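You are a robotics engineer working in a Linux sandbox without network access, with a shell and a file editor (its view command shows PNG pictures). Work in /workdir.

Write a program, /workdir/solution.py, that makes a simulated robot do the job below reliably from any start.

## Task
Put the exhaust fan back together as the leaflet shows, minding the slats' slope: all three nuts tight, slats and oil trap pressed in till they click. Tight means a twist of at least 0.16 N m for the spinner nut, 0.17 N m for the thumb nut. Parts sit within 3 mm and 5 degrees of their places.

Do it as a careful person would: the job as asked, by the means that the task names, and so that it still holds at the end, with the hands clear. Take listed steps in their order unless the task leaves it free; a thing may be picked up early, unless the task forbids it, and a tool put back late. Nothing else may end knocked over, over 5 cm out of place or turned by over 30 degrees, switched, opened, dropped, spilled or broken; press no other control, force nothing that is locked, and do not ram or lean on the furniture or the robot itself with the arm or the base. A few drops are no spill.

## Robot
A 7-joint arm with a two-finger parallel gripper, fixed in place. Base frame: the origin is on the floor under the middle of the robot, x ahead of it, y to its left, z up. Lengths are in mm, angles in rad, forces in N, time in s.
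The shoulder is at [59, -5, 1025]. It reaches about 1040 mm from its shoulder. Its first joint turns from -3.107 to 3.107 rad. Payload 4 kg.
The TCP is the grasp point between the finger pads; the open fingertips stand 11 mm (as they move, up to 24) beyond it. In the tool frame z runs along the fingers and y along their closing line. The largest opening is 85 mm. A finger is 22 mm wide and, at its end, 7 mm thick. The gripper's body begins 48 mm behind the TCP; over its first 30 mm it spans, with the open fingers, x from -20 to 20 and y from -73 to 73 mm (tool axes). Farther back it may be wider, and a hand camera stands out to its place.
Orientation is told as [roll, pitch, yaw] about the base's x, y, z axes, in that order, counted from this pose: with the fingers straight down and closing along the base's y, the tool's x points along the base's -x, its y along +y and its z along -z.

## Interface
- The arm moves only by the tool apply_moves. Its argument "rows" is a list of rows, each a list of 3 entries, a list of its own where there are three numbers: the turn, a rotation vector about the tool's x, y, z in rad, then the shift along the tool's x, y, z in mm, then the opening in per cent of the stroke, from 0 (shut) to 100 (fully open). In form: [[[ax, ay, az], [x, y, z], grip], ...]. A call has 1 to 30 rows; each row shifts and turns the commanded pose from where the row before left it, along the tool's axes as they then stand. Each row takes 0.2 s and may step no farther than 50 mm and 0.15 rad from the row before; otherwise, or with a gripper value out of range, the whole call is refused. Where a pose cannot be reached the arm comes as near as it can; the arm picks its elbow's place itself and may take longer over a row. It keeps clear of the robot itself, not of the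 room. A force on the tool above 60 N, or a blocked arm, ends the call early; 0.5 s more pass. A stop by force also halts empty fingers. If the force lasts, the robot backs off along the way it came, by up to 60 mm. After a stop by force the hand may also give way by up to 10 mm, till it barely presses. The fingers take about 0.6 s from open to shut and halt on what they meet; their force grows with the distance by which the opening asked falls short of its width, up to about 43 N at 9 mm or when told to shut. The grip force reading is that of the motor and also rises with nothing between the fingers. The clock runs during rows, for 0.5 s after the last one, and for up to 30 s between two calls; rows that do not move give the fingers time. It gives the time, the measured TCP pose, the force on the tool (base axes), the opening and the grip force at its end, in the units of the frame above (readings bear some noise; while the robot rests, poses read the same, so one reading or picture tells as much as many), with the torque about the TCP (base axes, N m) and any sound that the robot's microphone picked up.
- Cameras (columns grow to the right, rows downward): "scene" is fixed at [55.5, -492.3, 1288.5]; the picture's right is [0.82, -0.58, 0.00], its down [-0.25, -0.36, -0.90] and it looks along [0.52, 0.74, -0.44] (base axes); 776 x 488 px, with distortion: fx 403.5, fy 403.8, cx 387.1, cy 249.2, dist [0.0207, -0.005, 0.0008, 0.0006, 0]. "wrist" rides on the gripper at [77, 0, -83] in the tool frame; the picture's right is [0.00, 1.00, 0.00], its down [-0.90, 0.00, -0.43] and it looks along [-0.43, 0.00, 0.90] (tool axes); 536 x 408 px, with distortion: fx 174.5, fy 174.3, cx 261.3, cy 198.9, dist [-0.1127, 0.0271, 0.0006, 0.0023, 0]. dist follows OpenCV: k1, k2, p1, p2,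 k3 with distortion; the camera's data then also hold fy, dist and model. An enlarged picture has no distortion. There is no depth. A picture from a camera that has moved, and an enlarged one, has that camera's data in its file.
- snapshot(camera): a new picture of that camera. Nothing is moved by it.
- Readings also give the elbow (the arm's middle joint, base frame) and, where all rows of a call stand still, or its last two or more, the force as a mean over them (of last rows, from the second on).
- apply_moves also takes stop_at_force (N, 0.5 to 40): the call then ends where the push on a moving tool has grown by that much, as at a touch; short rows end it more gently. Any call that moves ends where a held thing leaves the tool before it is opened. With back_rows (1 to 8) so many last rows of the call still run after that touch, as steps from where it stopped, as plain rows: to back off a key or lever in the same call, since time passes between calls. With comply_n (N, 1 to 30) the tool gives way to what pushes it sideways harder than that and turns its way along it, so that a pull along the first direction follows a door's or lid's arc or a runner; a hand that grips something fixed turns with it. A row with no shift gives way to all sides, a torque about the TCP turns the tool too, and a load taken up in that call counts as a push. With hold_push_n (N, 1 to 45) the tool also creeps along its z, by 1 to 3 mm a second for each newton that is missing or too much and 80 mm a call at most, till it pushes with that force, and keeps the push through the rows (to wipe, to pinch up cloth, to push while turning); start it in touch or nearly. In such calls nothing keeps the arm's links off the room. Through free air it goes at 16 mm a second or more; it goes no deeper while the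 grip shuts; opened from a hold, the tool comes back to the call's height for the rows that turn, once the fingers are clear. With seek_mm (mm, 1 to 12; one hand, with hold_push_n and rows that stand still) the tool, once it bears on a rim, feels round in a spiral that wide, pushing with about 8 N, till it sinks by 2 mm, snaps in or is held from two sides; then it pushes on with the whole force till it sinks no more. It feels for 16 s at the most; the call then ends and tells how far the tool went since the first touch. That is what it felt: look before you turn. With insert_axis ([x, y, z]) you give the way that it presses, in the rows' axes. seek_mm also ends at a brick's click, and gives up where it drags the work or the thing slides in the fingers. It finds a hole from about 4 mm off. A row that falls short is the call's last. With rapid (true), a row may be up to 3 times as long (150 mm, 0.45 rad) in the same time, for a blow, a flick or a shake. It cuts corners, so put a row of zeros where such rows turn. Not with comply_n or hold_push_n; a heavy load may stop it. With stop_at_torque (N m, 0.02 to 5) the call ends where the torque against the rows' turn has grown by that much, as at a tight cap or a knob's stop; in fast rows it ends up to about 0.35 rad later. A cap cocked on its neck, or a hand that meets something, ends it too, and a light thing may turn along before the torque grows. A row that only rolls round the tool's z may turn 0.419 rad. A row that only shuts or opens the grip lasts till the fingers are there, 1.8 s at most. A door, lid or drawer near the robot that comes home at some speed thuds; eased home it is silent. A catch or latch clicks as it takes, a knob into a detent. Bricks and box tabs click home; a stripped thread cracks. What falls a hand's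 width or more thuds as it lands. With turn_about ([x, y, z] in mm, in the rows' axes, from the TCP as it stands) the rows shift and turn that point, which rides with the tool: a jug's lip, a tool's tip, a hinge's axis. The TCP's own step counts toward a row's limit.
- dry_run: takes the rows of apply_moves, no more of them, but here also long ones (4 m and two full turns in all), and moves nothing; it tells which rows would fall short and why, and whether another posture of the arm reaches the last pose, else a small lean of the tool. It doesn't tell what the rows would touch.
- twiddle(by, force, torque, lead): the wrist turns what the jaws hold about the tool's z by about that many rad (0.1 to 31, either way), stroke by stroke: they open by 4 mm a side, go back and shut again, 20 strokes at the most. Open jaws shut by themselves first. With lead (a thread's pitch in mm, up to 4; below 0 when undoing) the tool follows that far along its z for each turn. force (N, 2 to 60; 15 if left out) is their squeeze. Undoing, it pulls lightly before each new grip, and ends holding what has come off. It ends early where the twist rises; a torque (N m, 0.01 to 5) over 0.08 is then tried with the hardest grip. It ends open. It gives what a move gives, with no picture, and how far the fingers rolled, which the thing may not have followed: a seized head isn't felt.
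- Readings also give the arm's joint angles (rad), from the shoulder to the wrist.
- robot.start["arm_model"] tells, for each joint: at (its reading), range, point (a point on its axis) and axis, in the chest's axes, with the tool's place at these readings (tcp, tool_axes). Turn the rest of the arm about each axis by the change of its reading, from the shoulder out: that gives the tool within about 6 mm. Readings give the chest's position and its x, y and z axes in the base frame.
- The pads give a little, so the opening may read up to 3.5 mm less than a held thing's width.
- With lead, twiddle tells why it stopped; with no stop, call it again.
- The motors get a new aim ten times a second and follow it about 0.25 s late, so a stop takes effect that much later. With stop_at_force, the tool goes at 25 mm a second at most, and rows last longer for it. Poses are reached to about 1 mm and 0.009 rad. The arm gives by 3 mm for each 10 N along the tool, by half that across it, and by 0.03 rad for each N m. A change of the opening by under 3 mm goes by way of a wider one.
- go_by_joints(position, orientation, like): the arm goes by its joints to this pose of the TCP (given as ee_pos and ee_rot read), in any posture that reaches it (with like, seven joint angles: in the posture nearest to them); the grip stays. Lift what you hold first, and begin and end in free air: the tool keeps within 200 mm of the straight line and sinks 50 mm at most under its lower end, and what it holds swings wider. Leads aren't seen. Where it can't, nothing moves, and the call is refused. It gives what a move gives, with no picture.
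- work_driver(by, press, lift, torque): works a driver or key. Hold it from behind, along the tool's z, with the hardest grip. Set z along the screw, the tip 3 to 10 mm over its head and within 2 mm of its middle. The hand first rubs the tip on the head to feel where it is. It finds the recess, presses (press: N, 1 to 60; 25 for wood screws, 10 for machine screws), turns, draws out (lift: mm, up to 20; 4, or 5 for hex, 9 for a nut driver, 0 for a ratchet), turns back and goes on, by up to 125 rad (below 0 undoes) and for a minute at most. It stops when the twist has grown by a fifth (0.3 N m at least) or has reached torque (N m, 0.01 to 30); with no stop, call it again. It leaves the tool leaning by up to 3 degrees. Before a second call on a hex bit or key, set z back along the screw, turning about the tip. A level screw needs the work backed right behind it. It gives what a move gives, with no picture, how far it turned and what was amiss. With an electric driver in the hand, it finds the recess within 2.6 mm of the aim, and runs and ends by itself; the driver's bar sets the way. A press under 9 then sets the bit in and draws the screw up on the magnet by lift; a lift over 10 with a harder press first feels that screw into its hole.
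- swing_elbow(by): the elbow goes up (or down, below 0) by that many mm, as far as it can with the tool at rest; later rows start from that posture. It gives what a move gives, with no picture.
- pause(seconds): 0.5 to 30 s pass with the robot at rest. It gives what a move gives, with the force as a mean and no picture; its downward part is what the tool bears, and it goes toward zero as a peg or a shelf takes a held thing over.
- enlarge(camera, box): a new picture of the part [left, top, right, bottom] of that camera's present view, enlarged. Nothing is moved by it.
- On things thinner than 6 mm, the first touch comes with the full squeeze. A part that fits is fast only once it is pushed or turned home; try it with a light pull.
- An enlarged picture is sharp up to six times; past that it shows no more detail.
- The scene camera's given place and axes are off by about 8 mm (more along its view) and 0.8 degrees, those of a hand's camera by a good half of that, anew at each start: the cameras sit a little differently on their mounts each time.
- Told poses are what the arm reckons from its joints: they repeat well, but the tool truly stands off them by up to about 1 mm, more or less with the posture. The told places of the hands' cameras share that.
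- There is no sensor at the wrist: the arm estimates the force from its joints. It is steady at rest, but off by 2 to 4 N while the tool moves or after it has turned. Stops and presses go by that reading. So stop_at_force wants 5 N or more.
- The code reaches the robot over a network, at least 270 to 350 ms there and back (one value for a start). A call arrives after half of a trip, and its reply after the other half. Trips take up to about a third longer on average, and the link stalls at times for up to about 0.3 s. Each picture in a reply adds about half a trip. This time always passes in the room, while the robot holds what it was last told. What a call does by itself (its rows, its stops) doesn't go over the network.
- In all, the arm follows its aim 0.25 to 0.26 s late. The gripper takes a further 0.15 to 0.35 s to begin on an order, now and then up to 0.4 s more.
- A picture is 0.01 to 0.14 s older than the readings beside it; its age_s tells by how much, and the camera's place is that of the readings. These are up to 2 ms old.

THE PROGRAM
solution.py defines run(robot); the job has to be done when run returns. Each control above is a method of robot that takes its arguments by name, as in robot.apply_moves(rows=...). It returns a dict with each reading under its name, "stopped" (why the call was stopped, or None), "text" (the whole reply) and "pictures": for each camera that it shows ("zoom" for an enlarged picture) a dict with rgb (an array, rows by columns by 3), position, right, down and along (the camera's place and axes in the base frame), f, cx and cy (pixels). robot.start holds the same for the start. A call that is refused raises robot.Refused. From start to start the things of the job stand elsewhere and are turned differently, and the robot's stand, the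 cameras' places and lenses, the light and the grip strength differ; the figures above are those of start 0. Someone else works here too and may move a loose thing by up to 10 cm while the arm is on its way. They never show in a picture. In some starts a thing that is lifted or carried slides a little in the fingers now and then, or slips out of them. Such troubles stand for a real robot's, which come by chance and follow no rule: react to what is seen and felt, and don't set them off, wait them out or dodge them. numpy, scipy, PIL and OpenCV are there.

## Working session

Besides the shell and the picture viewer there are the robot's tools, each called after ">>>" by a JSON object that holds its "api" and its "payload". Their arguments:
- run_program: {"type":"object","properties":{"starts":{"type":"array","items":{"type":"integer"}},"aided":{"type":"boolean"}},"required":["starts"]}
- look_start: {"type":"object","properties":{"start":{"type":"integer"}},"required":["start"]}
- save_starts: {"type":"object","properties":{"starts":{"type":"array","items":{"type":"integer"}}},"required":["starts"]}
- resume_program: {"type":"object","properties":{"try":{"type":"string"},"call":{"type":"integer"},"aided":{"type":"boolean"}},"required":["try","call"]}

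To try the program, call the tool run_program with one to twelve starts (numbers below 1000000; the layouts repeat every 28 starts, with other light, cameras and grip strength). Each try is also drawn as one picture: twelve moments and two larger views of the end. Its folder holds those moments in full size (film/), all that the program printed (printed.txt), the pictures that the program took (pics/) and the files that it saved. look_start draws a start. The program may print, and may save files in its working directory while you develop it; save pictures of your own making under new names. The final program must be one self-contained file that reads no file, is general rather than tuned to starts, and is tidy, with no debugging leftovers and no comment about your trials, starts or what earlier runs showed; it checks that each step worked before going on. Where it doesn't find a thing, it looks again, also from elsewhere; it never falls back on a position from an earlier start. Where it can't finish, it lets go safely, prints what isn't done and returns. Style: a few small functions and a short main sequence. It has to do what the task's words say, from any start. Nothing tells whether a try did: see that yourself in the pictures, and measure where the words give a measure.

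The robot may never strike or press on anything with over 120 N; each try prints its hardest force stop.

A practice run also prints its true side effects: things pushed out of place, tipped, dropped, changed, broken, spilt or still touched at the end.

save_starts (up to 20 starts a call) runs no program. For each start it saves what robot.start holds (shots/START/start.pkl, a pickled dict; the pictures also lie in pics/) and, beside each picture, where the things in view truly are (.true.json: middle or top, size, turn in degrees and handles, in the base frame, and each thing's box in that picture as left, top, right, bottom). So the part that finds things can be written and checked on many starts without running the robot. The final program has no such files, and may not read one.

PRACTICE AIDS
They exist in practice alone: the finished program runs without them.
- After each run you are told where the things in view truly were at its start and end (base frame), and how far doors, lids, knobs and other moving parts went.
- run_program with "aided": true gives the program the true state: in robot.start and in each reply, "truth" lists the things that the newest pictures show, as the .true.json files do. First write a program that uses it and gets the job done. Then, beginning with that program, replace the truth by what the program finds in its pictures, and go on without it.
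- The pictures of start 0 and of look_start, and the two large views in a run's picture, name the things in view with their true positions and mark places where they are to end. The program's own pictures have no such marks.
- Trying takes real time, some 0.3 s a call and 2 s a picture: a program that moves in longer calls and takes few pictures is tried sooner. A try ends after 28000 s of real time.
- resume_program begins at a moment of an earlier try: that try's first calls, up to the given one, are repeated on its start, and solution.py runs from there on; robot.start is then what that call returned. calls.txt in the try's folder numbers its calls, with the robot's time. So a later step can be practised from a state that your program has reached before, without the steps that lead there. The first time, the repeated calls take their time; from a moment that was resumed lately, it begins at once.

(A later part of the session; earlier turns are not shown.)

```bash
cd /workdir && ls runs | tail -20 && wc -l src/*.py solution.py && grep -n -i 'draw_clear\|!!' runs/023_start14/trace.txt | head -20
```

```text
019_start22
019_start5
019_start6
019_start7
020_start0
021_start28
021_start30
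021_start35
021_start39
021_start40
021_start42
021_start45
021_start47
021_start51
021_start52
021_start53
021_start55
022_start2
023_start14
024_start12
    68 src/a_geom.py
   130 src/b_arm.py
   101 src/c_shapes.py
    62 src/d_parts.py
   248 src/e_eye.py
    91 src/f_plan.py
   582 src/g_job.py
  1381 solution.py
  2663 total
19:  12  275.9     > draw_clear  spinner nut <844.66 -360.40 740.98 y-4.2 l0.0>
25:  16  291.3     < draw_clear <855.66 -379.45 740.98 y0.0 l0.0> 
```

```bash
cd /workdir && cat src/g_job.py
```

```text
# ---------------------------------------------------------------- finding things

CARRY, DOUBTFUL = 200.0, 0.55


class Bench:
    """What is known of the work: the housing's pose, the trays, the loose and the fitted parts, the grip on the part
    in the hand, that part's former pose, and the tool poses that have been tried on it."""

    def __init__(self, robot):
        self.arm = Arm(robot)
        self.eye = Eye(self.arm)
        self.fan = self.held = self.source = None
        self.loose = {step.shape: [] for step in STEPS}
        self.trays, self.fitted, self.tried, self.surveys = [], [], [], 0

    @property
    def table(self):
        return self.fan[2, 3]

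    def off_trays(self, pose):
        """How far the pose is outside the nearest tray; below 0 inside."""
        return min([(abs(place(inv(at) @ pose)) - shape.hull.max(axis=0))[:2].max() for shape, at in self.trays],
                   default=np.inf)

    def floor(self, pose):
        return self.table + FLOOR * (self.off_trays(pose) < 0)

    def assembly(self):
        return [(HOUSING, self.fan)] + [(shape, self.fan @ seat) for shape, seat in self.fitted]

    def free_seats(self, step):
        return [seat for seat in step.seats if all(seat is not taken for _, taken in self.fitted)]

    def obstacles(self):
        loose = [(step.shape, pose) for step in STEPS for score, pose in
                 distinct(step.shape, self.loose[step.shape], len(self.free_seats(step))) if score >= DOUBTFUL]
        return self.assembly() + self.trays + loose

    def outlines(self):
        return KDTree(np.concatenate([apply(pose, shape.hull)[:, :2] for shape, pose in self.obstacles()]))

    def travel(self, tool):
        self.arm.travel(tool, self.table + CARRY)

    def views(self, point, height, half, slants=((0, 0),), yaw=0.0, screens=()):
        """Pictures of the point, one from each slant."""
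        views = []
        for tool in self.eye.vantages(point, height, slants, yaw):
            self.arm.travel(tool, tool[2, 3] if self.fan is None else self.table + CARRY - 30)
            views.append(self.eye.look(point, half, screens))
        return views


def find_housing(bench):
    """Finds the housing, and calibrates the hand camera's mount and colours on it."""
    bench.arm.untwist(SHOULDER[2] + 80)
    for ahead in (0.15, 0.7, -0.4, 1.2, -0.9):
        point = apply(shift(*SHOULDER) @ turn(z=ahead), [590, 0, -285])
        rough = [pair for view in bench.views(point, 480, 300) for pair in sightings(HOUSING, view, point[2])]
        for _, pose in distinct(HOUSING, [pair for pair in rough if pair[0] > 0.5], count=1):
            views = [view for yaw, ahead, left in ((-1.5, 0.45, 0), (0, 0, 0.5), (1.5, 0.45, 0)) for view in
                     bench.views(apply(pose, [0, 0, FLANGE]), 240, 145, [(ahead, left), (-ahead, -left)], yaw)]
            for reaches in ((16, 12, 8, 6, 4, 3), (3, 2, 1, 0.5, 0.5)):
                pose = best([refine(HOUSING, pose @ turn(z=k * pi / 2), views, [9, 9, 9, 0, 0, 0.1], reaches[:2])
                             for k in range(4)])[1]
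                score, pose = refine(HOUSING, pose, views, [9, 9, 9, 0, 0, 0.1], reaches, [5, 5, 5, 0.02, 0.02, 0.02])
            if score > 0.75:
                white = np.median([view.colours(view.pixels(apply(pose, HOUSING.core))[None]) for view in views],
                                  axis=(0, 1, 2))
                bench.fan, bench.eye.white = pose, white / white[1]
                return
            bench.eye.mount = bench.eye.told
    raise Trouble("the housing is not to be seen")


def find_trays(bench):
    """Finds the trays on both sides of the housing, by colour alone, since their metal mirrors the light."""
    middle, found = shift(*place(bench.fan)) @ turn(z=bearing(place(bench.fan))), []
    for y in (270, -270):
        views = bench.views(apply(middle, [-20, y, 0]), 450, 330, [(0, 0.2), (0, -0.2)], screens=bench.assembly())
        for view in views:
            view.image = 300 * (view.image + 3) / (view.image + 3).sum(axis=2, keepdims=True)
        rough = [pair for view in views for pair in sightings(TRAYS[0], view, bench.table)]
        found += [(*refine(shape, guess, views, [10, 10, 0.1, 0, 0, 0.05], (10, 8, 5, 3, 2, 1)), shape)
                  for _, guess in distinct(TRAYS[0], rough, count=4, distance=10, angle=0.1) for shape in TRAYS]
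    bench.trays = []
    for score, pose, shape in sorted(found, key=lambda fit: -fit[0]):
        if score > 0.55 and bench.off_trays(pose) > 100:
            bench.trays.append((shape, pose))


def survey(bench):
    """Looks over the table round the housing, each time from other places, and notes where parts seem to lie."""
    middle = shift(*place(bench.fan)) @ turn(z=bearing(place(bench.fan)))
    forward, left = ((0, 0), (50, 110), (-50, -110))[bench.surveys % 3]
    bench.surveys += 1
    find_trays(bench)
    views = [view for x, side in ((100, -1), (-160, 1)) for y in range(-440, 441, 220)
             for view in bench.views(apply(middle, [x + forward, side * y + left, 0]), 420, 205)]
    fan = block(105, 105, 0, FLANGE + 40 * (len(bench.fitted) > 4)).at(bench.fan)
    for step in STEPS:
        shape, count = step.shape, len(bench.free_seats(step))
        found = [(score, pose) for view in views if count for score, pose in sightings(shape, view, bench.table)
                 if not fan.hides(apply(pose, [shape.middle]), place(view.camera))[0]]
        bench.loose[shape] = distinct(shape, found, count + 2, distance=25)


def inspect(bench, shape, rough):
    """Looks closely, from both sides, where a part was sighted; gives its pose, or None, and the views.
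    Far from the trays, where tall things may stand, the hand stays higher."""
    point = apply(rough, shape.middle)
    across = 0.0 if shape.rounded or shape is FRAME else np.arctan2(rough[1, 0], rough[0, 0]) - bearing(point)
    slant = apply(turn(z=across), [0.2, 0.45, 0] if shape is TRAP else [0, 0.35, 0])[:2]
    height = 270 if bench.off_trays(rough) < 150 else 390
    views = bench.views(point, height, shape.field + 15, [slant, -slant], screens=bench.assembly())
    found = identify(shape, views, bench.table, bench.floor) if views else []
    found.sort(key=lambda pair: norm(apply(pair[1], shape.middle) - point))
    if not found:
        return None, views
    unseen = [(score, pose) for score, pose in bench.loose[shape]
              if all(norm(apply(pose, shape.middle) - apply(other, shape.middle)) > 25 for _, other in found)]
    bench.loose[shape] = found[1:] + unseen
    pose = found[0][1]
    return raised(pose, max(0.0, bench.table - apply(pose, shape.hull)[:, 2].min())), views


def locate(bench, shape):
    """The pose of a loose part of this shape, upright ones first, and the views that show it."""
    for again in (True, True, True, False):
        while bench.loose[shape]:
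            bench.loose[shape].sort(key=lambda pair: pair[0] + 0.2 * pair[1][2, 2])
            pose, views = inspect(bench, shape, bench.loose[shape].pop()[1])
            if pose is not None and shape.rounded and pose[2, 2] < 0.999:
                pose = pose @ turn(z=np.arctan2(pose[2, 1], pose[2, 0]))
            if pose is not None:
                return pose, views
        if again:
            survey(bench)
    raise Lost(f"no {shape.name} is to be seen")


def fit_fan(shape, guess, views, reaches):
    """Measures the fan's pose by the edges of the housing, its pocket or the frame; gives a score with it."""
    offset = shift(z=FLANGE + 0.4) if shape is FRAME else np.eye(4)
    spread = [reaches[0], reaches[0], 0.1, 0, 0, reaches[0] * (0.001 if shape is POCKET else 0.01)]
    score, pose = refine(shape, guess @ offset, views, spread, reaches)
    return score, pose @ inv(offset)


def track(bench, step):
    """Corrects the fan's pose by a look at the step's landmarks, past the part in the hand."""
    scores = []
    for shape in step.landmarks:
        screens = [pair for pair in bench.assembly()[1:] if pair[0] is not shape]
        screens.append((step.shape, bench.arm.pose @ inv(bench.held.tool)))
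        y, half, reach = (POCKET_Y, 45, 2) if shape is POCKET else (0, 130, 3)
        view = bench.eye.look(apply(bench.fan, [0, y, FLANGE]), half, screens)
        score, pose = fit_fan(shape, bench.fan, [view], (reach, 2, 1, 0.5, 0.5))
        scores.append(score)
        if score > 0.4:
            bench.fan = pose
    if max(scores) <= 0.4:
        raise Trouble("the housing is not where it was")


def find_fan(bench, step):
    """Measures the fan's pose from above, and searches round its last place if it has been moved."""
    framed = any(shape is FRAME for shape, _ in bench.fitted)
    shapes = [FRAME] if framed else [HOUSING, FRAME] if step.shape is FRAME else [HOUSING]
    screens = [pair for pair in bench.assembly() if pair[0] in (THUMB_NUT, SLAT)]
    for height, half in ((240, 145), (400, 260), (240, 145)):
        views = bench.views(apply(bench.fan, [0, 0, FLANGE]), height, half, [(0, 0.3), (0, -0.3)], screens=screens)
        guesses = [bench.fan]
        for view in views if half > 200 else []:
            for _, pose in distinct(shapes[0], sightings(shapes[0], view, bench.table + FLANGE * framed), count=2):
                x, y, _, _, _, yaw = difference(pose, bench.fan)
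                guesses.append(nudged(bench.fan, [x, y, 0, 0, 0, wrap(4 * yaw) / 4]))
        score, pose = best([fit_fan(shape, guess, views, (8, 6, 4, 3, 2, 1, 0.5, 0.5)[first:])
                            for shape in shapes for guess in guesses for first in (0, 4)])
        if score > 0.5:
            bench.fan = pose
        if score > 0.58 and half < 200:
            return
    if score < 0.5:
        raise Trouble("the housing is not to be seen")


def height_over(bench, step, seat):
    """Looks the fan over; gives how high over this seat a part is seen, or None if there is none."""
    find_fan(bench, step)
    seated = bench.fan @ seat
    views = bench.views(apply(seated, step.shape.middle), 220, step.shape.field + 10, [(0, -0.4), (0, 0.4)],
                        screens=[pair for pair in bench.assembly() if pair[0] in (HOUSING, FRAME, SLAT)])
    score, pose = best([refine(step.shape, raised(seated, rise), views, [0.7, 0.7, 2, 0.01, 0.01, 0.003])
                        for rise in np.arange(0, step.depth + 3, 3)])
    tint = np.mean([sample(view.coloured(step.shape), view.pixels(apply(pose, step.shape.core))[None]) for view in views])
    return pose[2, 3] - seated[2, 3] if score > 0.45 and tint > 0.4 else None


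# ---------------------------------------------------------------- handling

def arrival(bench, shape, grip, pose, depth=20.0, slack=0.0):
    """The pose, turned if the part is round, at which this grip can lower it from that depth above; or None.
    The hand may have to let go that slack short of it."""
    poses = [pose @ turn(z=yaw) for yaw in (YAWS if shape.rounded else [0])]
    for pose in sorted(poses, key=lambda pose: abs(spin(pose @ grip.tool))):
        tool = pose @ grip.tool
        if (tool[2, 2] < -0.5 and reachable(tool) and reachable(raised(tool, depth + 10))
                and clearance(raised(tool, slack), grip.width + 5, bench.obstacles(), bench.table) > -0.5):
            return pose
    return None


def room(shape, pose, others):
    """How far, seen from above, the part stands from the nearest of these points."""
    return others.query(apply(pose, np.r_[shape.hull, shape.core])[:, :2])[0].min()


def resting_places(bench, shape, stances):
    """Poses for the part in these stances on free spots of the trays, those at an easy reach first."""
    spots = [at @ shift(x, y, FLOOR) for _, at in bench.trays for x in (-70, 0, 70) for y in (-100, -40, 0, 40, 100)]
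    spots.sort(key=lambda spot: abs(norm((place(spot) - SHOULDER)[:2]) - 600))
    poses = [spot @ turn(z=yaw) @ stance for spot in spots for yaw in YAWS[:1 if shape.rounded else None:3]
             for stance in stances]
    others = bench.outlines()
    return [pose for pose in poses if room(shape, pose, others) > 18][:40 * len(stances)]


def fitting_grip(bench, step, grips):
    """One of the grips that takes the part right into a free seat, and that seat; or None."""
    for seat in sorted(bench.free_seats(step), key=lambda seat: -norm(place(bench.fan @ seat) - SHOULDER)):
        for grip in grips[:40]:
            if grip.width > 5 and arrival(bench, step.shape, grip, bench.fan @ seat, step.depth, step.slack) is not None:
                return grip, seat
    return None


def route(bench, step, pose, stops):
    """How to get the part from this pose into a seat, laying it down that many times for a new grip.
    Gives the first grip and the seat or the resting pose to which it takes the part; or None."""
    shape = step.shape
    grips = free_grips(shape, pose, bench.obstacles(), bench.table, bench.tried)
    if stops == 0 or not grips:
        return fitting_grip(bench, step, grips)
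    rests = resting_places(bench, shape, shape.stances[:1 if stops == 1 or shape.rounded else 3])
    if shape is FRAME and pose[2, 2] > 0.999:
        rests = [pose @ turn(z=yaw) for yaw in (pi / 2, -pi / 2)] + rests
    for grip in grips[:20]:
        goals = [arrival(bench, shape, grip, rest) for rest in rests]
        for goal in goals:
            if goal is not None and route(bench, step, goal, stops - 1):
                return grip, goal
        rests = [rest for rest, goal in zip(rests, goals) if goal is None]
    return None


def look_in_hand(bench, shape, pose):
    """A picture of the held part, with the tool frame for its base."""
    view = bench.eye.look(apply(bench.arm.pose @ pose, shape.middle), 0.85 * shape.field)
    view.tool = np.eye(4)
    return [view]


def mind_slip(bench, shape):
    """Looks how the part sits in the fingers now, and allows for how it has slid."""
    if bench.arm.opening < bench.held.width - 5:
        bench.held = None
        raise Trouble(f"the {shape.name} has slipped out of the fingers")
    pose, roll = inv(bench.held.tool), 0.01 * (not shape.rounded)
    views = look_in_hand(bench, shape, pose)
    score, kept = refine(shape, pose, views, [0.5, 1, 0.03, roll, 0.002, roll], (1, 0.5, 0.3))
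    tilt = 0.08 * (shape not in NUTS)
    slips = [*[shift(z=z) for z in range(-6, 7, 3)], turn(y=tilt), turn(y=-tilt)]
    pose = kept
    for spread in ([0.03, 0.5, 3, roll, 0.002, roll], [3, 0.5, 3, roll, tilt, roll]):
        slid = [refine(shape, slip @ kept, views, spread, (3, 2, 1, 0.5, 0.3)) for slip in slips]
        score, pose = best([(score + 0.07, pose), *slid])
    if score < 0.4:
        raise Trouble(f"the {shape.name} sits askew in the fingers")
    bench.held = bench.held._replace(tool=inv(pose))


def pick(bench, shape, pose, views, grip):
    arm = bench.arm
    arm.width = grip.width + grip.spare
    bench.travel(pose @ grip.tool @ shift(z=-40))
    view = bench.eye.look(apply(pose, shape.middle), shape.field, bench.assembly())
    if len(view.visible(shape, pose)) > 20 and refine(shape, pose, [view], [1, 1, 1, 0, 0, 0.01])[0] < 0.4:
        raise Trouble(f"the {shape.name} is no longer where it was")
    rise = 0.02 if abs(pose[2, 3] - bench.floor(pose)) < 0.5 else 1
    pose = refine(shape, pose, [*views, view], [1, 1, rise, 0, 0, 0.01 * (not shape.rounded)])[1]
    tool = pose @ grip.tool
    bench.tried += [tool, tool @ turn(z=pi)]
    blocked = arm.feel(tool @ shift(z=-12), 20, step=5)
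    if shape is WASHER and not blocked:
        arm.feel(tool @ shift(z=10), 8, step=1.5)
        sunk = place(inv(tool) @ arm.pose)[2] + fingertip(arm.opening) - fingertip(grip.width)
        arm.follow([tool @ shift(z=sunk - 0.2)])
    elif not blocked:
        arm.feel(tool, 15)
    if place(inv(tool) @ arm.pose)[2] < -2.5:
        raise Trouble(f"the fingers don't get down round the {shape.name}")
    arm.jaws(0)
    if not max(0.3, grip.width - 4) < arm.opening < grip.width + 3:
        raise Trouble(f"the fingers missed the {shape.name}")
    views, roll = look_in_hand(bench, shape, inv(arm.pose) @ pose), 0.03 * (not shape.rounded)
    held = refine(shape, inv(arm.pose) @ pose, views, [0.5, 1, 0.05, roll, 0.003, roll], (2, 1, 0.5, 0.3))[1]
    bench.held = grip._replace(tool=inv(held))
    arm.move(raised(arm.pose, 30), step=8)


def release(bench, back=40):
    """Opens the fingers and draws them back."""
    bench.arm.jaws(min(STROKE, bench.arm.opening + (bench.held.spare if bench.held else 8)))
    bench.held = None
    bench.arm.move(bench.arm.pose @ shift(z=-back), step=10)


def put_down(bench, pose):
    tool = pose @ bench.held.tool
    bench.travel(raised(tool, 15))
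    bench.arm.feel(raised(tool, -1.5), 10)
    release(bench)


def draw_clear(bench, step, pose):
    """Draws a round part that is hemmed in, with shut fingers on its top, to where it can be gripped.
    Gives its new pose, or None if there is no such place."""
    shape, arm, others = step.shape, bench.arm, bench.outlines()
    flat = shift(*apply(pose, shape.middle)[:2], bench.floor(pose))
    pulls = [apply(turn(z=yaw), [22, 0, 0]) for yaw in YAWS[::2]]
    for pull in sorted(pulls, key=lambda pull: -room(shape, shift(*pull) @ flat, others))[:4]:
        tools = [shift(*apply(pose, 2 * shape.middle) - 0.2 * pull) @ grip.tool for grip in round_grips(0, 0, 0.95, 9)]
        tool = next((tool for tool in sorted(tools, key=lambda tool: tool[2, 2] + 0.02 * abs(spin(tool))) if all(
            reachable(end) and clearance(end, 0, bench.obstacles(), bench.table) > 1
            for end in (tool, shift(*pull) @ tool))), None)
        if tool is not None and route(bench, step, shift(*pull) @ flat, 0):
            arm.width = 0
            bench.travel(raised(tool, 12))
            arm.feel(raised(tool, -5), 6, step=1)
            arm.follow(way(raised(arm.pose, -1.5), shift(*pull) @ raised(arm.pose, -1.5), 2))
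            arm.move(raised(arm.pose, 30), step=10)
            return shift(*pull) @ flat
    return None


def fetch(bench, step):
    """Picks a part up so that it can go into a free seat; gives that seat."""
    shape = step.shape
    for _ in range(5):
        pose, views = locate(bench, shape)
        bench.source, choice, rest = pose, route(bench, step, pose, 0), None
        if shape.rounded and shape is not ROTOR and pose[2, 2] > 0.5 and not choice:
            rest = draw_clear(bench, step, pose)
        if rest is None:
            grip, rest = choice or route(bench, step, pose, 1) or route(bench, step, pose, 2) or (None, None)
            if grip is None:
                raise Trouble(f"the {shape.name} can't be gripped where it lies")
            pick(bench, shape, pose, views, grip)
            if choice:
                return choice[1]
            put_down(bench, rest)
        bench.loose[shape].append((1.0, rest))
    raise Trouble(f"the {shape.name} won't lie so that it can be fitted")


def line_up(bench, step, seat):
    """Brings the held part just over its seat, by sight; gives the tool's pose for the seated part."""
    def seated():
        pose = arrival(bench, step.shape, bench.held, bench.fan @ seat, step.depth - 6, step.slack + 2)
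        if pose is None:
            raise Trouble(f"the {step.shape.name} can't be fitted as it is held")
        return pose @ bench.held.tool

    bench.travel(raised(seated(), step.depth + 14))
    mind_slip(bench, step.shape)
    track(bench, step)
    tool = seated()
    bench.arm.move(raised(tool, step.depth + 3), step=4, within=0.45)
    return tool


def insert(bench, step, seat):
    """Lowers the held part into its seat, feeling for the way in if it meets a rim."""
    arm = bench.arm
    for _ in range(3):
        tool = line_up(bench, step, seat)
        short = next((rise for rise in range(step.slack) if clearance(
            raised(tool, rise), bench.held.width + 8, bench.assembly(), bench.table) > 1.5), step.slack) + step.thread
        entered = max(step.depth - 3, short + 1.7)
        arm.sounds = ""
        arm.feel(raised(tool, max(step.depth - 8, short - 3)), 10, step=1.5)
        if step.thread and arm.pose[2, 3] - tool[2, 3] < short - 1.2:
            arm.feel(raised(tool, short - 6), 8, step=1.5)
        if arm.pose[2, 3] - tool[2, 3] > entered:
            arm.follow([], rest=5, hold_push_n=8, seek_mm=3, insert_axis=(-arm.pose[2, :3]).tolist())
            tool = raised(arm.pose, tool[2, 3] - arm.pose[2, 3])
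        if short < arm.pose[2, 3] - tool[2, 3] < entered and not step.thread:
            arm.feel(raised(tool, short - 3), 15)
        if arm.pose[2, 3] - tool[2, 3] < short + 1.7 or not lift_off(arm, raised(tool, step.depth + 10)):
            return
    raise Trouble(f"the {step.shape.name} doesn't go in")


def lift_off(arm, goal):
    """Lifts the held part to the goal. If the fan holds on to it, goes back down and tells so by False."""
    pressed = arm.pose
    arm.follow([raised(pressed, 1)])
    if arm.feel(goal, 8, step=1.5):
        arm.follow(way(arm.aim, pressed, 1.5))
        return False
    return True


# ---------------------------------------------------------------- fastening

FIRM, PITCH = 0.55, 1.0


def swing(nut, grip, sides=(-1, 1), margin=0.0):
    """How far to these sides the tool can go round the nut's axis with this grip."""
    for yaw in np.arange(0.1, 2.45, 0.1):
        if not all(reachable(nut @ turn(z=side * yaw) @ grip.tool, margin) for side in sides):
            return yaw - 0.1
    return 2.4


def orbit(arm, nut, grip, end, rest=1):
    """Takes the tool round the nut's axis to that yaw, rising and sinking with the thread. Only a pure roll may go
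    in long rows, so an upright tool makes up its height in the last one."""
    start = lean_and_yaw(inv(nut) @ arm.aim @ inv(grip.tool))[1]
    upright = grip.tool[2, 2] < -0.9999 and norm(place(grip.tool)[:2]) < 0.3
    yaws = np.linspace(start, end, int(abs(end - start) / (0.3 if upright else 0.1)) + 2)[1:]
    poses = [nut @ shift(z=yaw * PITCH / (2 * pi)) @ turn(z=yaw) @ grip.tool for yaw in yaws]
    if upright:
        poses = [arm.aim @ turn(z=start - yaw) for yaw in yaws] + poses[-1:]
    arm.follow(poses, rest)


def start_thread(bench):
    """Turns the nut that is still held, and pressed on its thread, back and then on; lets go of it."""
    nut = bench.arm.aim @ inv(bench.held.tool)
    nut = shift(*place(nut)) @ turn(z=lean_and_yaw(nut)[1])
    grip = bench.held._replace(tool=inv(nut) @ bench.arm.aim)
    for side in (1, -1):
        orbit(bench.arm, nut, grip, side * min(swing(nut, grip, [side]), 1.6))
    release(bench, 0)


def tighten(arm, nut, grip):
    """Turns the nut on in short steps with the hardest grip, till its ribs force the fingers apart or it bears
    a twist of FIRM; tells whether it came to that."""
    orbit(arm, nut, grip, 0.5)
    arm.jaws(0)
    if arm.opening < grip.width - 4:
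        raise Trouble("the nut is not between the fingers")
    least = arm.opening
    for yaw in np.arange(0.44, -0.55, -0.06):
        orbit(arm, nut, grip, yaw, rest=2)
        least = min(least, arm.opening)
        if arm.torque > FIRM or (least < grip.width - 0.7 and arm.opening > least + 1.05):
            return True
    return False


def screw(bench, step, seat):
    """Runs a nut down with a light grip, which slips once the nut is snug, and then tightens it."""
    arm, centre = bench.arm, place(bench.fan @ seat)
    if bench.held:
        start_thread(bench)
    nut = shift(*centre) @ turn(z=bearing(centre))
    options = [(swing(nut, grip, margin=28 if grip.cost else 5), grip) for grip in GRIPS[step.shape][::len(YAWS)]]
    limit, grip = max(options, key=lambda pair: pair[0] - 0.5 * pair[1].cost)
    limit, arm.width = max(limit, 0.5), grip.width + grip.spare
    if norm(place(arm.pose) - centre) > 60:
        bench.travel(raised(nut @ grip.tool, 30))
    arm.move(nut @ grip.tool, step=10, within=0.7)
    for turns in (6.3, 0.6, 0.6, 0.6, 1.5, 1.5, 1.5):
        for _ in range(round(turns * pi / limit)):
            orbit(arm, nut, grip, limit)
            arm.jaws(grip.width - 3.5)
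            orbit(arm, nut, grip, -limit)
            arm.jaws(grip.width + grip.spare)
        if tighten(arm, nut, grip):
            return release(bench)
        arm.jaws(grip.width + grip.spare)
    raise Trouble(f"the {step.shape.name} doesn't get tight")


def press(bench, step, seat):
    """Presses on the part with shut fingers till it clicks, unless it has clicked already."""
    arm = bench.arm
    if bench.held:
        release(bench)
    if "snap" in arm.sounds:
        return
    top = raised(bench.fan @ seat, 2 * step.shape.middle[2])
    tools = [shift(*place(top)) @ pinch(0, (8 * bool(lean), 0, 11 * np.sin(lean)), bearing(place(top)), lean).tool
             for lean in np.arange(0, 0.75, 0.1)]
    tool = next((tool for tool in tools if reachable(raised(tool, 20))), tools[-1])
    arm.jaws(0)
    arm.move(raised(tool, 25))
    for depth in (3, 7, 11):
        arm.feel(raised(tool, -depth), 35)
        if "snap" in arm.sounds:
            break
    arm.move(raised(tool, 30), step=10)





# ---------------------------------------------------------------- the job

# A part goes down by depth from where it first meets the fan. It may be let go slack short of its seat;
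# a nut goes the last of the way on its thread.
Step = namedtuple("Step", "shape seats depth slack thread landmarks fasten")
STEPS = [Step(SPACER, [shift(z=33.7)], 50, 25, 0, [HOUSING], None),
         Step(ROTOR, [shift(z=43.7)], 40, 0, 0, [HOUSING], None),
         Step(WASHER, [shift(z=69.7)], 14, 5, 0, [HOUSING], None),
         Step(SPINNER, [shift(z=73.7)], 10, 0, 7, [HOUSING], screw),
         Step(FRAME, [shift(z=84.4)], 27, 0, 0, [HOUSING], None),
         Step(THUMB_NUT, [shift(*stud, 100.3) for stud in STUDS], 11, 0, 6.8, [FRAME], screw),
         Step(SLAT, [shift(0, y, 92.4) for y in SLOTS], 8, 0, 0, [FRAME], press),
         Step(TRAP, [shift(0, POCKET_Y, 49.3)], 35, 22, 0, [FRAME, POCKET], press)]


def free_hand(bench):
    """Lays a part that is still held back where it came from, and draws the hand back."""
    if bench.held and bench.arm.opening > 1:
        put_down(bench, bench.source)
    else:
        release(bench)





def install(bench, step):
    """Fits a part into one of the step's free seats and looks whether it sits; tries again after a trouble."""
    seat, bench.source, bench.tried = None, None, []
    for _ in range(6):
        try:
            bench.arm.untwist(SHOULDER[2] + 80)
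            if seat is None or height_over(bench, step, seat) is None:
                seat = fetch(bench, step)
                insert(bench, step, seat)
            if step.fasten:
                step.fasten(bench, step, seat)
            elif bench.held:
                release(bench)
            height = height_over(bench, step, seat)
            if height is None or height > 2:
                raise Trouble(f"the {step.shape.name} is not seen in its place")
            return bench.fitted.append((step.shape, seat))
        except Trouble as trouble:
            print(f"Trouble: {trouble}.")
            with suppress(Trouble):
                free_hand(bench)
            if bench.source is not None:
                bench.loose[step.shape].append((DOUBTFUL, bench.source))
    raise Trouble(f"the {step.shape.name} could not be fitted")


def run(robot):
    bench = Bench(robot)
    try:
        find_housing(bench)
        for step in STEPS:
            while bench.free_seats(step):
                install(bench, step)
        print("The fan is together.")
    except (Trouble, Lost, robot.Refused) as trouble:
        undone = ", ".join(f"{len(bench.free_seats(step))} {step.shape.name}" for step in STEPS if bench.free_seats(step))
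        print(f"Stopped: {trouble}. Not fitted: {undone}.")
    with suppress(Trouble, robot.Refused):
        if bench.held:
            free_hand(bench)
        bench.arm.move(raised(bench.arm.pose, 100))
```

```bash
cd /workdir && cat src/a_geom.py src/b_arm.py src/f_plan.py
```

```text
"""Puts the exhaust fan together in the order of its leaflet.

Poses are 4 x 4 matrices in the base frame; lengths are in mm, angles in rad.
"""
from collections import namedtuple
from contextlib import suppress
from functools import cache, cached_property

import cv2
import numpy as np
from numpy import pi
from numpy.linalg import inv, norm
from scipy.spatial import KDTree
from scipy.spatial.transform import Rotation


class Trouble(Exception):
    """A step did not go as it should."""


class Lost(Exception):
    """A part is nowhere to be found."""


# ---------------------------------------------------------------- geometry

def shift(x=0.0, y=0.0, z=0.0):
    pose = np.eye(4)
    pose[:3, 3] = x, y, z
    return pose


def turn(x=0.0, y=0.0, z=0.0):
    pose = np.eye(4)
    pose[:3, :3] = cv2.Rodrigues(np.array([x, y, z], float))[0]
    return pose


def rotvec(pose):
    return Rotation.from_matrix(pose[:3, :3]).as_rotvec()


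def place(pose):
    return pose[:3, 3]


def apply(pose, points):
    return np.asarray(points) @ pose[:3, :3].T + place(pose)


def raised(pose, by):
    return shift(z=by) @ pose


def wrap(angle):
    return (angle + pi) % (2 * pi) - pi


def lean_and_yaw(pose):
    """Splits an orientation into a turn about the vertical and, after it, a lean off the vertical."""
    x, y, z = pose[:3, 2]
    lean = np.array([-y, x, 0]) * np.arctan2(np.hypot(x, y), z) / max(np.hypot(x, y), 1e-9)
    level = turn(*-lean) @ pose
    return lean, np.arctan2(level[1, 0], level[0, 0])


DOWN = turn(x=pi)



# ---------------------------------------------------------------- the arm

SHOULDER = np.array([60.0, 0.0, 1025.0])
UPPER_ARM, FOREARM, HAND = 420.7, 314.4, 309.5
REACH, STROKE = 730.0, 85.0


def fingertip(opening):
    """How far the fingertips stand beyond the TCP."""
    return np.sqrt(57.15 ** 2 - (opening / 2 - 5.5) ** 2) - 32.9


def bearing(point):
    return np.arctan2(point[1] - SHOULDER[1], point[0] - SHOULDER[0])


def spin(tool):
    """The tool's turn away from the middle of the last joint's range."""
    return wrap(lean_and_yaw(tool @ DOWN)[1] - bearing(place(tool)))


def reachable(tool, margin=0.0):
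    """Whether the arm, elbow up, gets to this pose with some room left in every joint."""
    wrist = apply(tool, [0, 0, -HAND])
    span = norm(wrist - SHOULDER)
    ahead = apply(turn(z=-bearing(place(tool))), wrist - SHOULDER)[0]
    if not 260 < span < REACH - margin or ahead < 130 or abs(spin(tool)) > 2.5:
        return False
    elbow = np.arccos((span ** 2 - UPPER_ARM ** 2 - FOREARM ** 2) / (2 * UPPER_ARM * FOREARM))
    pitch = (np.arccos((wrist[2] - SHOULDER[2]) / span)
             + np.arctan2(UPPER_ARM * np.sin(elbow), FOREARM + UPPER_ARM * np.cos(elbow)))
    x, y, z = (inv(turn(z=bearing(wrist)) @ turn(y=pitch)) @ tool)[:3, 2]
    return pitch - elbow > 0.15 and 0.25 < np.arccos(z) < 1.97 and abs(np.arctan2(y, x)) < 1.5


def within_reach(tool):
    """The pose, drawn in toward the robot as far as the arm's length asks."""
    x, y, z = apply(tool, [0, 0, -HAND]) - SHOULDER
    excess = max(0.0, 1 - np.sqrt((REACH + 3) ** 2 - z ** 2) / np.hypot(x, y))
    return shift(-x * excess, -y * excess) @ tool


def overhead(tool, height):
    """The pose raised to that height, and righted as far as the arm needs it there."""
    lean, yaw = lean_and_yaw(tool @ DOWN)
    poses = [within_reach(shift(*place(tool)[:2], height) @ turn(*share * lean) @ turn(z=yaw) @ DOWN)
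             for share in np.linspace(1, 0, 11)]
    return next((pose for pose in poses if reachable(pose, margin=-4)), poses[0])


def way(start, end, step):
    """Poses along a straight line, turning the way round that the last joint allows."""
    (lean0, yaw0), (lean1, _) = lean_and_yaw(start @ DOWN), lean_and_yaw(end @ DOWN)
    swing = spin(end) - spin(start) + bearing(place(end)) - bearing(place(start))
    path = place(end) - place(start)
    count = int(max(norm(path) / step, np.hypot(swing, norm(lean1 - lean0)) / 0.12)) + 1
    return [within_reach(shift(*place(start) + s * path) @ turn(*lean0 + s * (lean1 - lean0))
                         @ turn(z=yaw0 + s * swing) @ DOWN) for s in np.arange(1, count + 1) / count]


class Arm:
    """Moves the tool. Keeps the pose that it is aimed at, the last readings and the sounds heard."""

    def __init__(self, robot):
        self.robot, self.width, self.sounds = robot, robot.start["opening"], ""
        self.read(robot.start)

    def read(self, reply, aim=None):
        roll, pitch, yaw = reply["ee_rot"]
        self.pose = shift(*reply["ee_pos"]) @ turn(z=yaw) @ turn(y=pitch) @ turn(x=roll) @ turn(y=pi)
        self.aim = self.pose if aim is None or reply["stopped"] or "out of reach" in reply["text"] else aim
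        self.opening, self.joints = reply["opening"], reply["joint angles"]
        self.force, self.torque = reply["wrist_force"], reply["torque"][2]
        self.sounds += str(reply.get("heard", ""))
        return reply["stopped"]

    def follow(self, poses, rest=2, **options):
        """Goes through the poses, one a row, and rests; gives the reason if it was stopped.
        The robot rounds the rows, so each makes up for what the one before has left."""
        poses = [*poses] + [None] * rest
        grip = float(np.clip(100 * self.width / STROKE, 0, 100))
        for first in range(0, len(poses), 30):
            aim, rows = self.aim, []
            for pose in poses[first:first + 30]:
                step = np.eye(4) if pose is None else inv(aim) @ pose
                rows.append([rotvec(step).round(3).tolist(), place(step).round(1).tolist(), grip])
                aim = aim @ shift(*rows[-1][1]) @ turn(*rows[-1][0])
            stopped = self.read(self.robot.apply_moves(rows=rows, **options), None if "seek_mm" in options else aim)
            if stopped:
                return stopped
        return None

    def move(self, *goals, step=30, within=4.0):
        """Goes through free air by way of the goals."""
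        for _ in range(3):
            poses = [self.aim]
            for goal in goals:
                poses += way(poses[-1], goal, step)
            stopped = self.follow(poses[1:])
            goals, miss = goals[-1:], norm(difference(self.pose, poses[-1]) * [1, 1, 0.3, 30, 30, 100])
            if stopped or miss > 40 or norm(self.force) > 18:
                raise Trouble(f"the arm was held up: {stopped or 'it falls short or presses on something'}")
            self.aim = self.pose
            if miss < within:
                return

    def feel(self, goal, force, step=2.5):
        """Goes slowly to the goal, or till it pushes with that force; tells whether it was stopped."""
        return bool(self.follow(way(self.aim, goal, step), rest=3, stop_at_force=force))

    def travel(self, goal, height):
        """Up to the height, across, and down to the goal."""
        self.move(*[overhead(pose, height) for pose in (self.pose, goal) if pose[2, 3] < height], goal)

    def untwist(self, height):
        """Brings the elbow back over the hand if the arm has wound itself up."""
        if self.joints[1] < 0 or self.joints[5] < 0 or max(abs(self.joints[2]), abs(self.joints[4]) - 0.4) > 1.3:
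            ahead = bearing(place(self.pose))
            self.move(raised(self.pose, max(0.0, height - self.pose[2, 3])))
            position = apply(shift(*SHOULDER[:2]) @ turn(z=ahead), [420, 0, height]).tolist()
            self.read(self.robot.go_by_joints(position=position, orientation=[0, 0, float(wrap(ahead + pi))],
                                              like=[float(ahead), 0.3, 0, 1.5, 0, 1.3, 0]))

    def jaws(self, width):
        self.width = width
        self.follow([], rest=3)




# ---------------------------------------------------------------- choosing a grip

Grip = namedtuple("Grip", "tool width spare cost")
UPPER_HAND = [block(33, 16, -125, -74, x=70, gap=6), block(12, 18, -120, -81, x=-46, gap=6),
              block(64, 48, -260, -140, x=18, gap=12)]
YAWS = np.arange(24) * pi / 12


def pinch(width, tip, yaw, lean=0.0, spare=12.0, cost=0.0):
    """A grip in the part's frame, turned by yaw: the fingertips are at tip, and the tool leans about its closing
    line. The fingers come in wider by spare."""
    tool = turn(z=yaw) @ shift(*tip) @ turn(y=-lean) @ DOWN @ shift(z=-fingertip(width))
    return Grip(tool, width, spare, cost + 2 * abs(lean))


def either_way(grips):
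    return grips + [grip._replace(tool=grip.tool @ turn(z=pi), cost=grip.cost + 0.1) for grip in grips]


def round_grips(width, low, most_lean, offset=5.0):
    """Grips from all sides, with the lowest corner of a fingertip that high over the part's foot."""
    return [pinch(width, (offset * min(1, 4 * lean), 0, low + 11 * np.sin(lean)), yaw, lean)
            for lean in np.arange(0, most_lean, 0.1) for yaw in YAWS]


def slat_grips():
    """Along the middle block with the tips clear of the blade, across that block, or on the blade itself."""
    grips = [pinch(19.5, (0, 0, 27), 0, lean, spare=7, cost=0.6) for lean in (0, -0.15, 0.15, -0.3, 0.3)]
    for lean in np.arange(-0.6, 0.8, 0.15):
        y = -3 + 18 * min(lean, 0)
        z = 21.3 + 0.93 * y + 10.2 * np.cos(lean) - 11 * np.sin(lean)
        grips.append(pinch(12, (y, 0, z), pi / 2, lean)._replace(cost=3 * abs(lean - 0.3)))
    for lean in np.arange(0.95, 2, 0.2):
        for side in (-1, 1):
            grips.append(pinch(12, (side * (3 - 11 * abs(np.cos(lean))), 0, 25), pi / 2, side * lean))
    for x in (-20, 20):
        grips.append(Grip(shift(x, 0, 18.2) @ turn(x=0.75 - pi / 2) @ pinch(2.2, (0, 0, 2), 0).tool, 2.2, 6, 3))
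    return either_way(grips)


GRIPS = {
    SPACER: round_grips(22, 2.0, 1.05),
    ROTOR: round_grips(36, 16, 0.55),
    WASHER: round_grips(25.5, 0.3, 1.05, offset=6),
    SPINNER: round_grips(31, 3.0, 1.05),
    FRAME: either_way([pinch(width, (0, 105 - width / 2, 2.5 + 11 * abs(np.sin(lean))), yaw, lean, 9, cost)
                       for width, yaw, cost in ((27, pi / 2, 0), (27, -pi / 2, 0), (22, 0, 0), (22, pi, 0.3))
                       for lean in np.arange(-0.4, 0.45, 0.1)]),
    THUMB_NUT: round_grips(24.5, 3.0, 1.05),
    SLAT: slat_grips(),
    TRAP: either_way([pinch(width, (5 * np.sin(lean), 0, 39.5 - 5 * np.cos(lean)), yaw + flip, lean, spare, cost)
                      for width, yaw, spare, cost in ((56, pi / 2, 14, 1), (27, 0, 10, 0))
                      for flip in (0, pi) for lean in np.arange(0, 1.95 if cost else 0.95, 0.1)]),
}


def clearance(tool, opening, obstacles, table):
    """The least distance from the hand to the obstacles, each (shape, pose), and from its body to the table."""
    hand = gripper(round(opening)) + UPPER_HAND
    outline = np.concatenate([solid.edges[:, 0] for solid in hand])
    gaps = [apply(tool, outline[outline[:, 2] < -10])[:, 2].min() - table - 8]
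    for shape, pose in obstacles:
        between = inv(pose) @ tool
        points, hull = apply(between, outline), apply(inv(between), shape.hull)
        points, hull = points[norm(points - shape.middle, axis=1) < shape.radius + 40], hull[norm(hull, axis=1) < 200]
        if len(points) and len(hull):
            gaps += [solid.distance(points).min() for solid in shape.solids]
            gaps += [solid.distance(hull).min() for solid in hand]
    return min(gaps)


def free_grips(shape, pose, obstacles, table, tried):
    """The grips that the arm can take on the part as it lies, the best first. Those like a tool pose that has been
    tried come late."""
    rated = []
    for grip in GRIPS[shape]:
        tool, wide = pose @ grip.tool, (grip.width + grip.spare) / 2 + 7.5
        corners = apply(tool, [(x, y, fingertip(grip.width)) for x in (-11, 11) for y in (-wide, wide)])
        if not (tool[2, 2] < -0.5 and corners[:, 2].min() > apply(pose, shape.hull)[:, 2].min() - 0.5
                and reachable(tool) and reachable(raised(tool, 25))):
            continue
        cost = (grip.cost + 0.1 * abs(spin(tool)) + 3 * (1 + tool[2, 2]) + 8 * shape.rounded * abs(tool[2, 1])
                + sum(2 * np.exp(-norm(difference(tool, other) / [15, 15, 15, 0.8, 0.8, 0.8]) ** 2) for other in tried))
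        for spare, extra in ((grip.spare, 0), (5, 2)):
            gap = clearance(tool, grip.width + spare, obstacles, table)
            if gap > 1:
                rated.append((cost + extra + 2 / min(gap, 8), grip._replace(spare=spare)))
                break
    return [grip for _, grip in sorted(rated, key=lambda pair: pair[0])]
```

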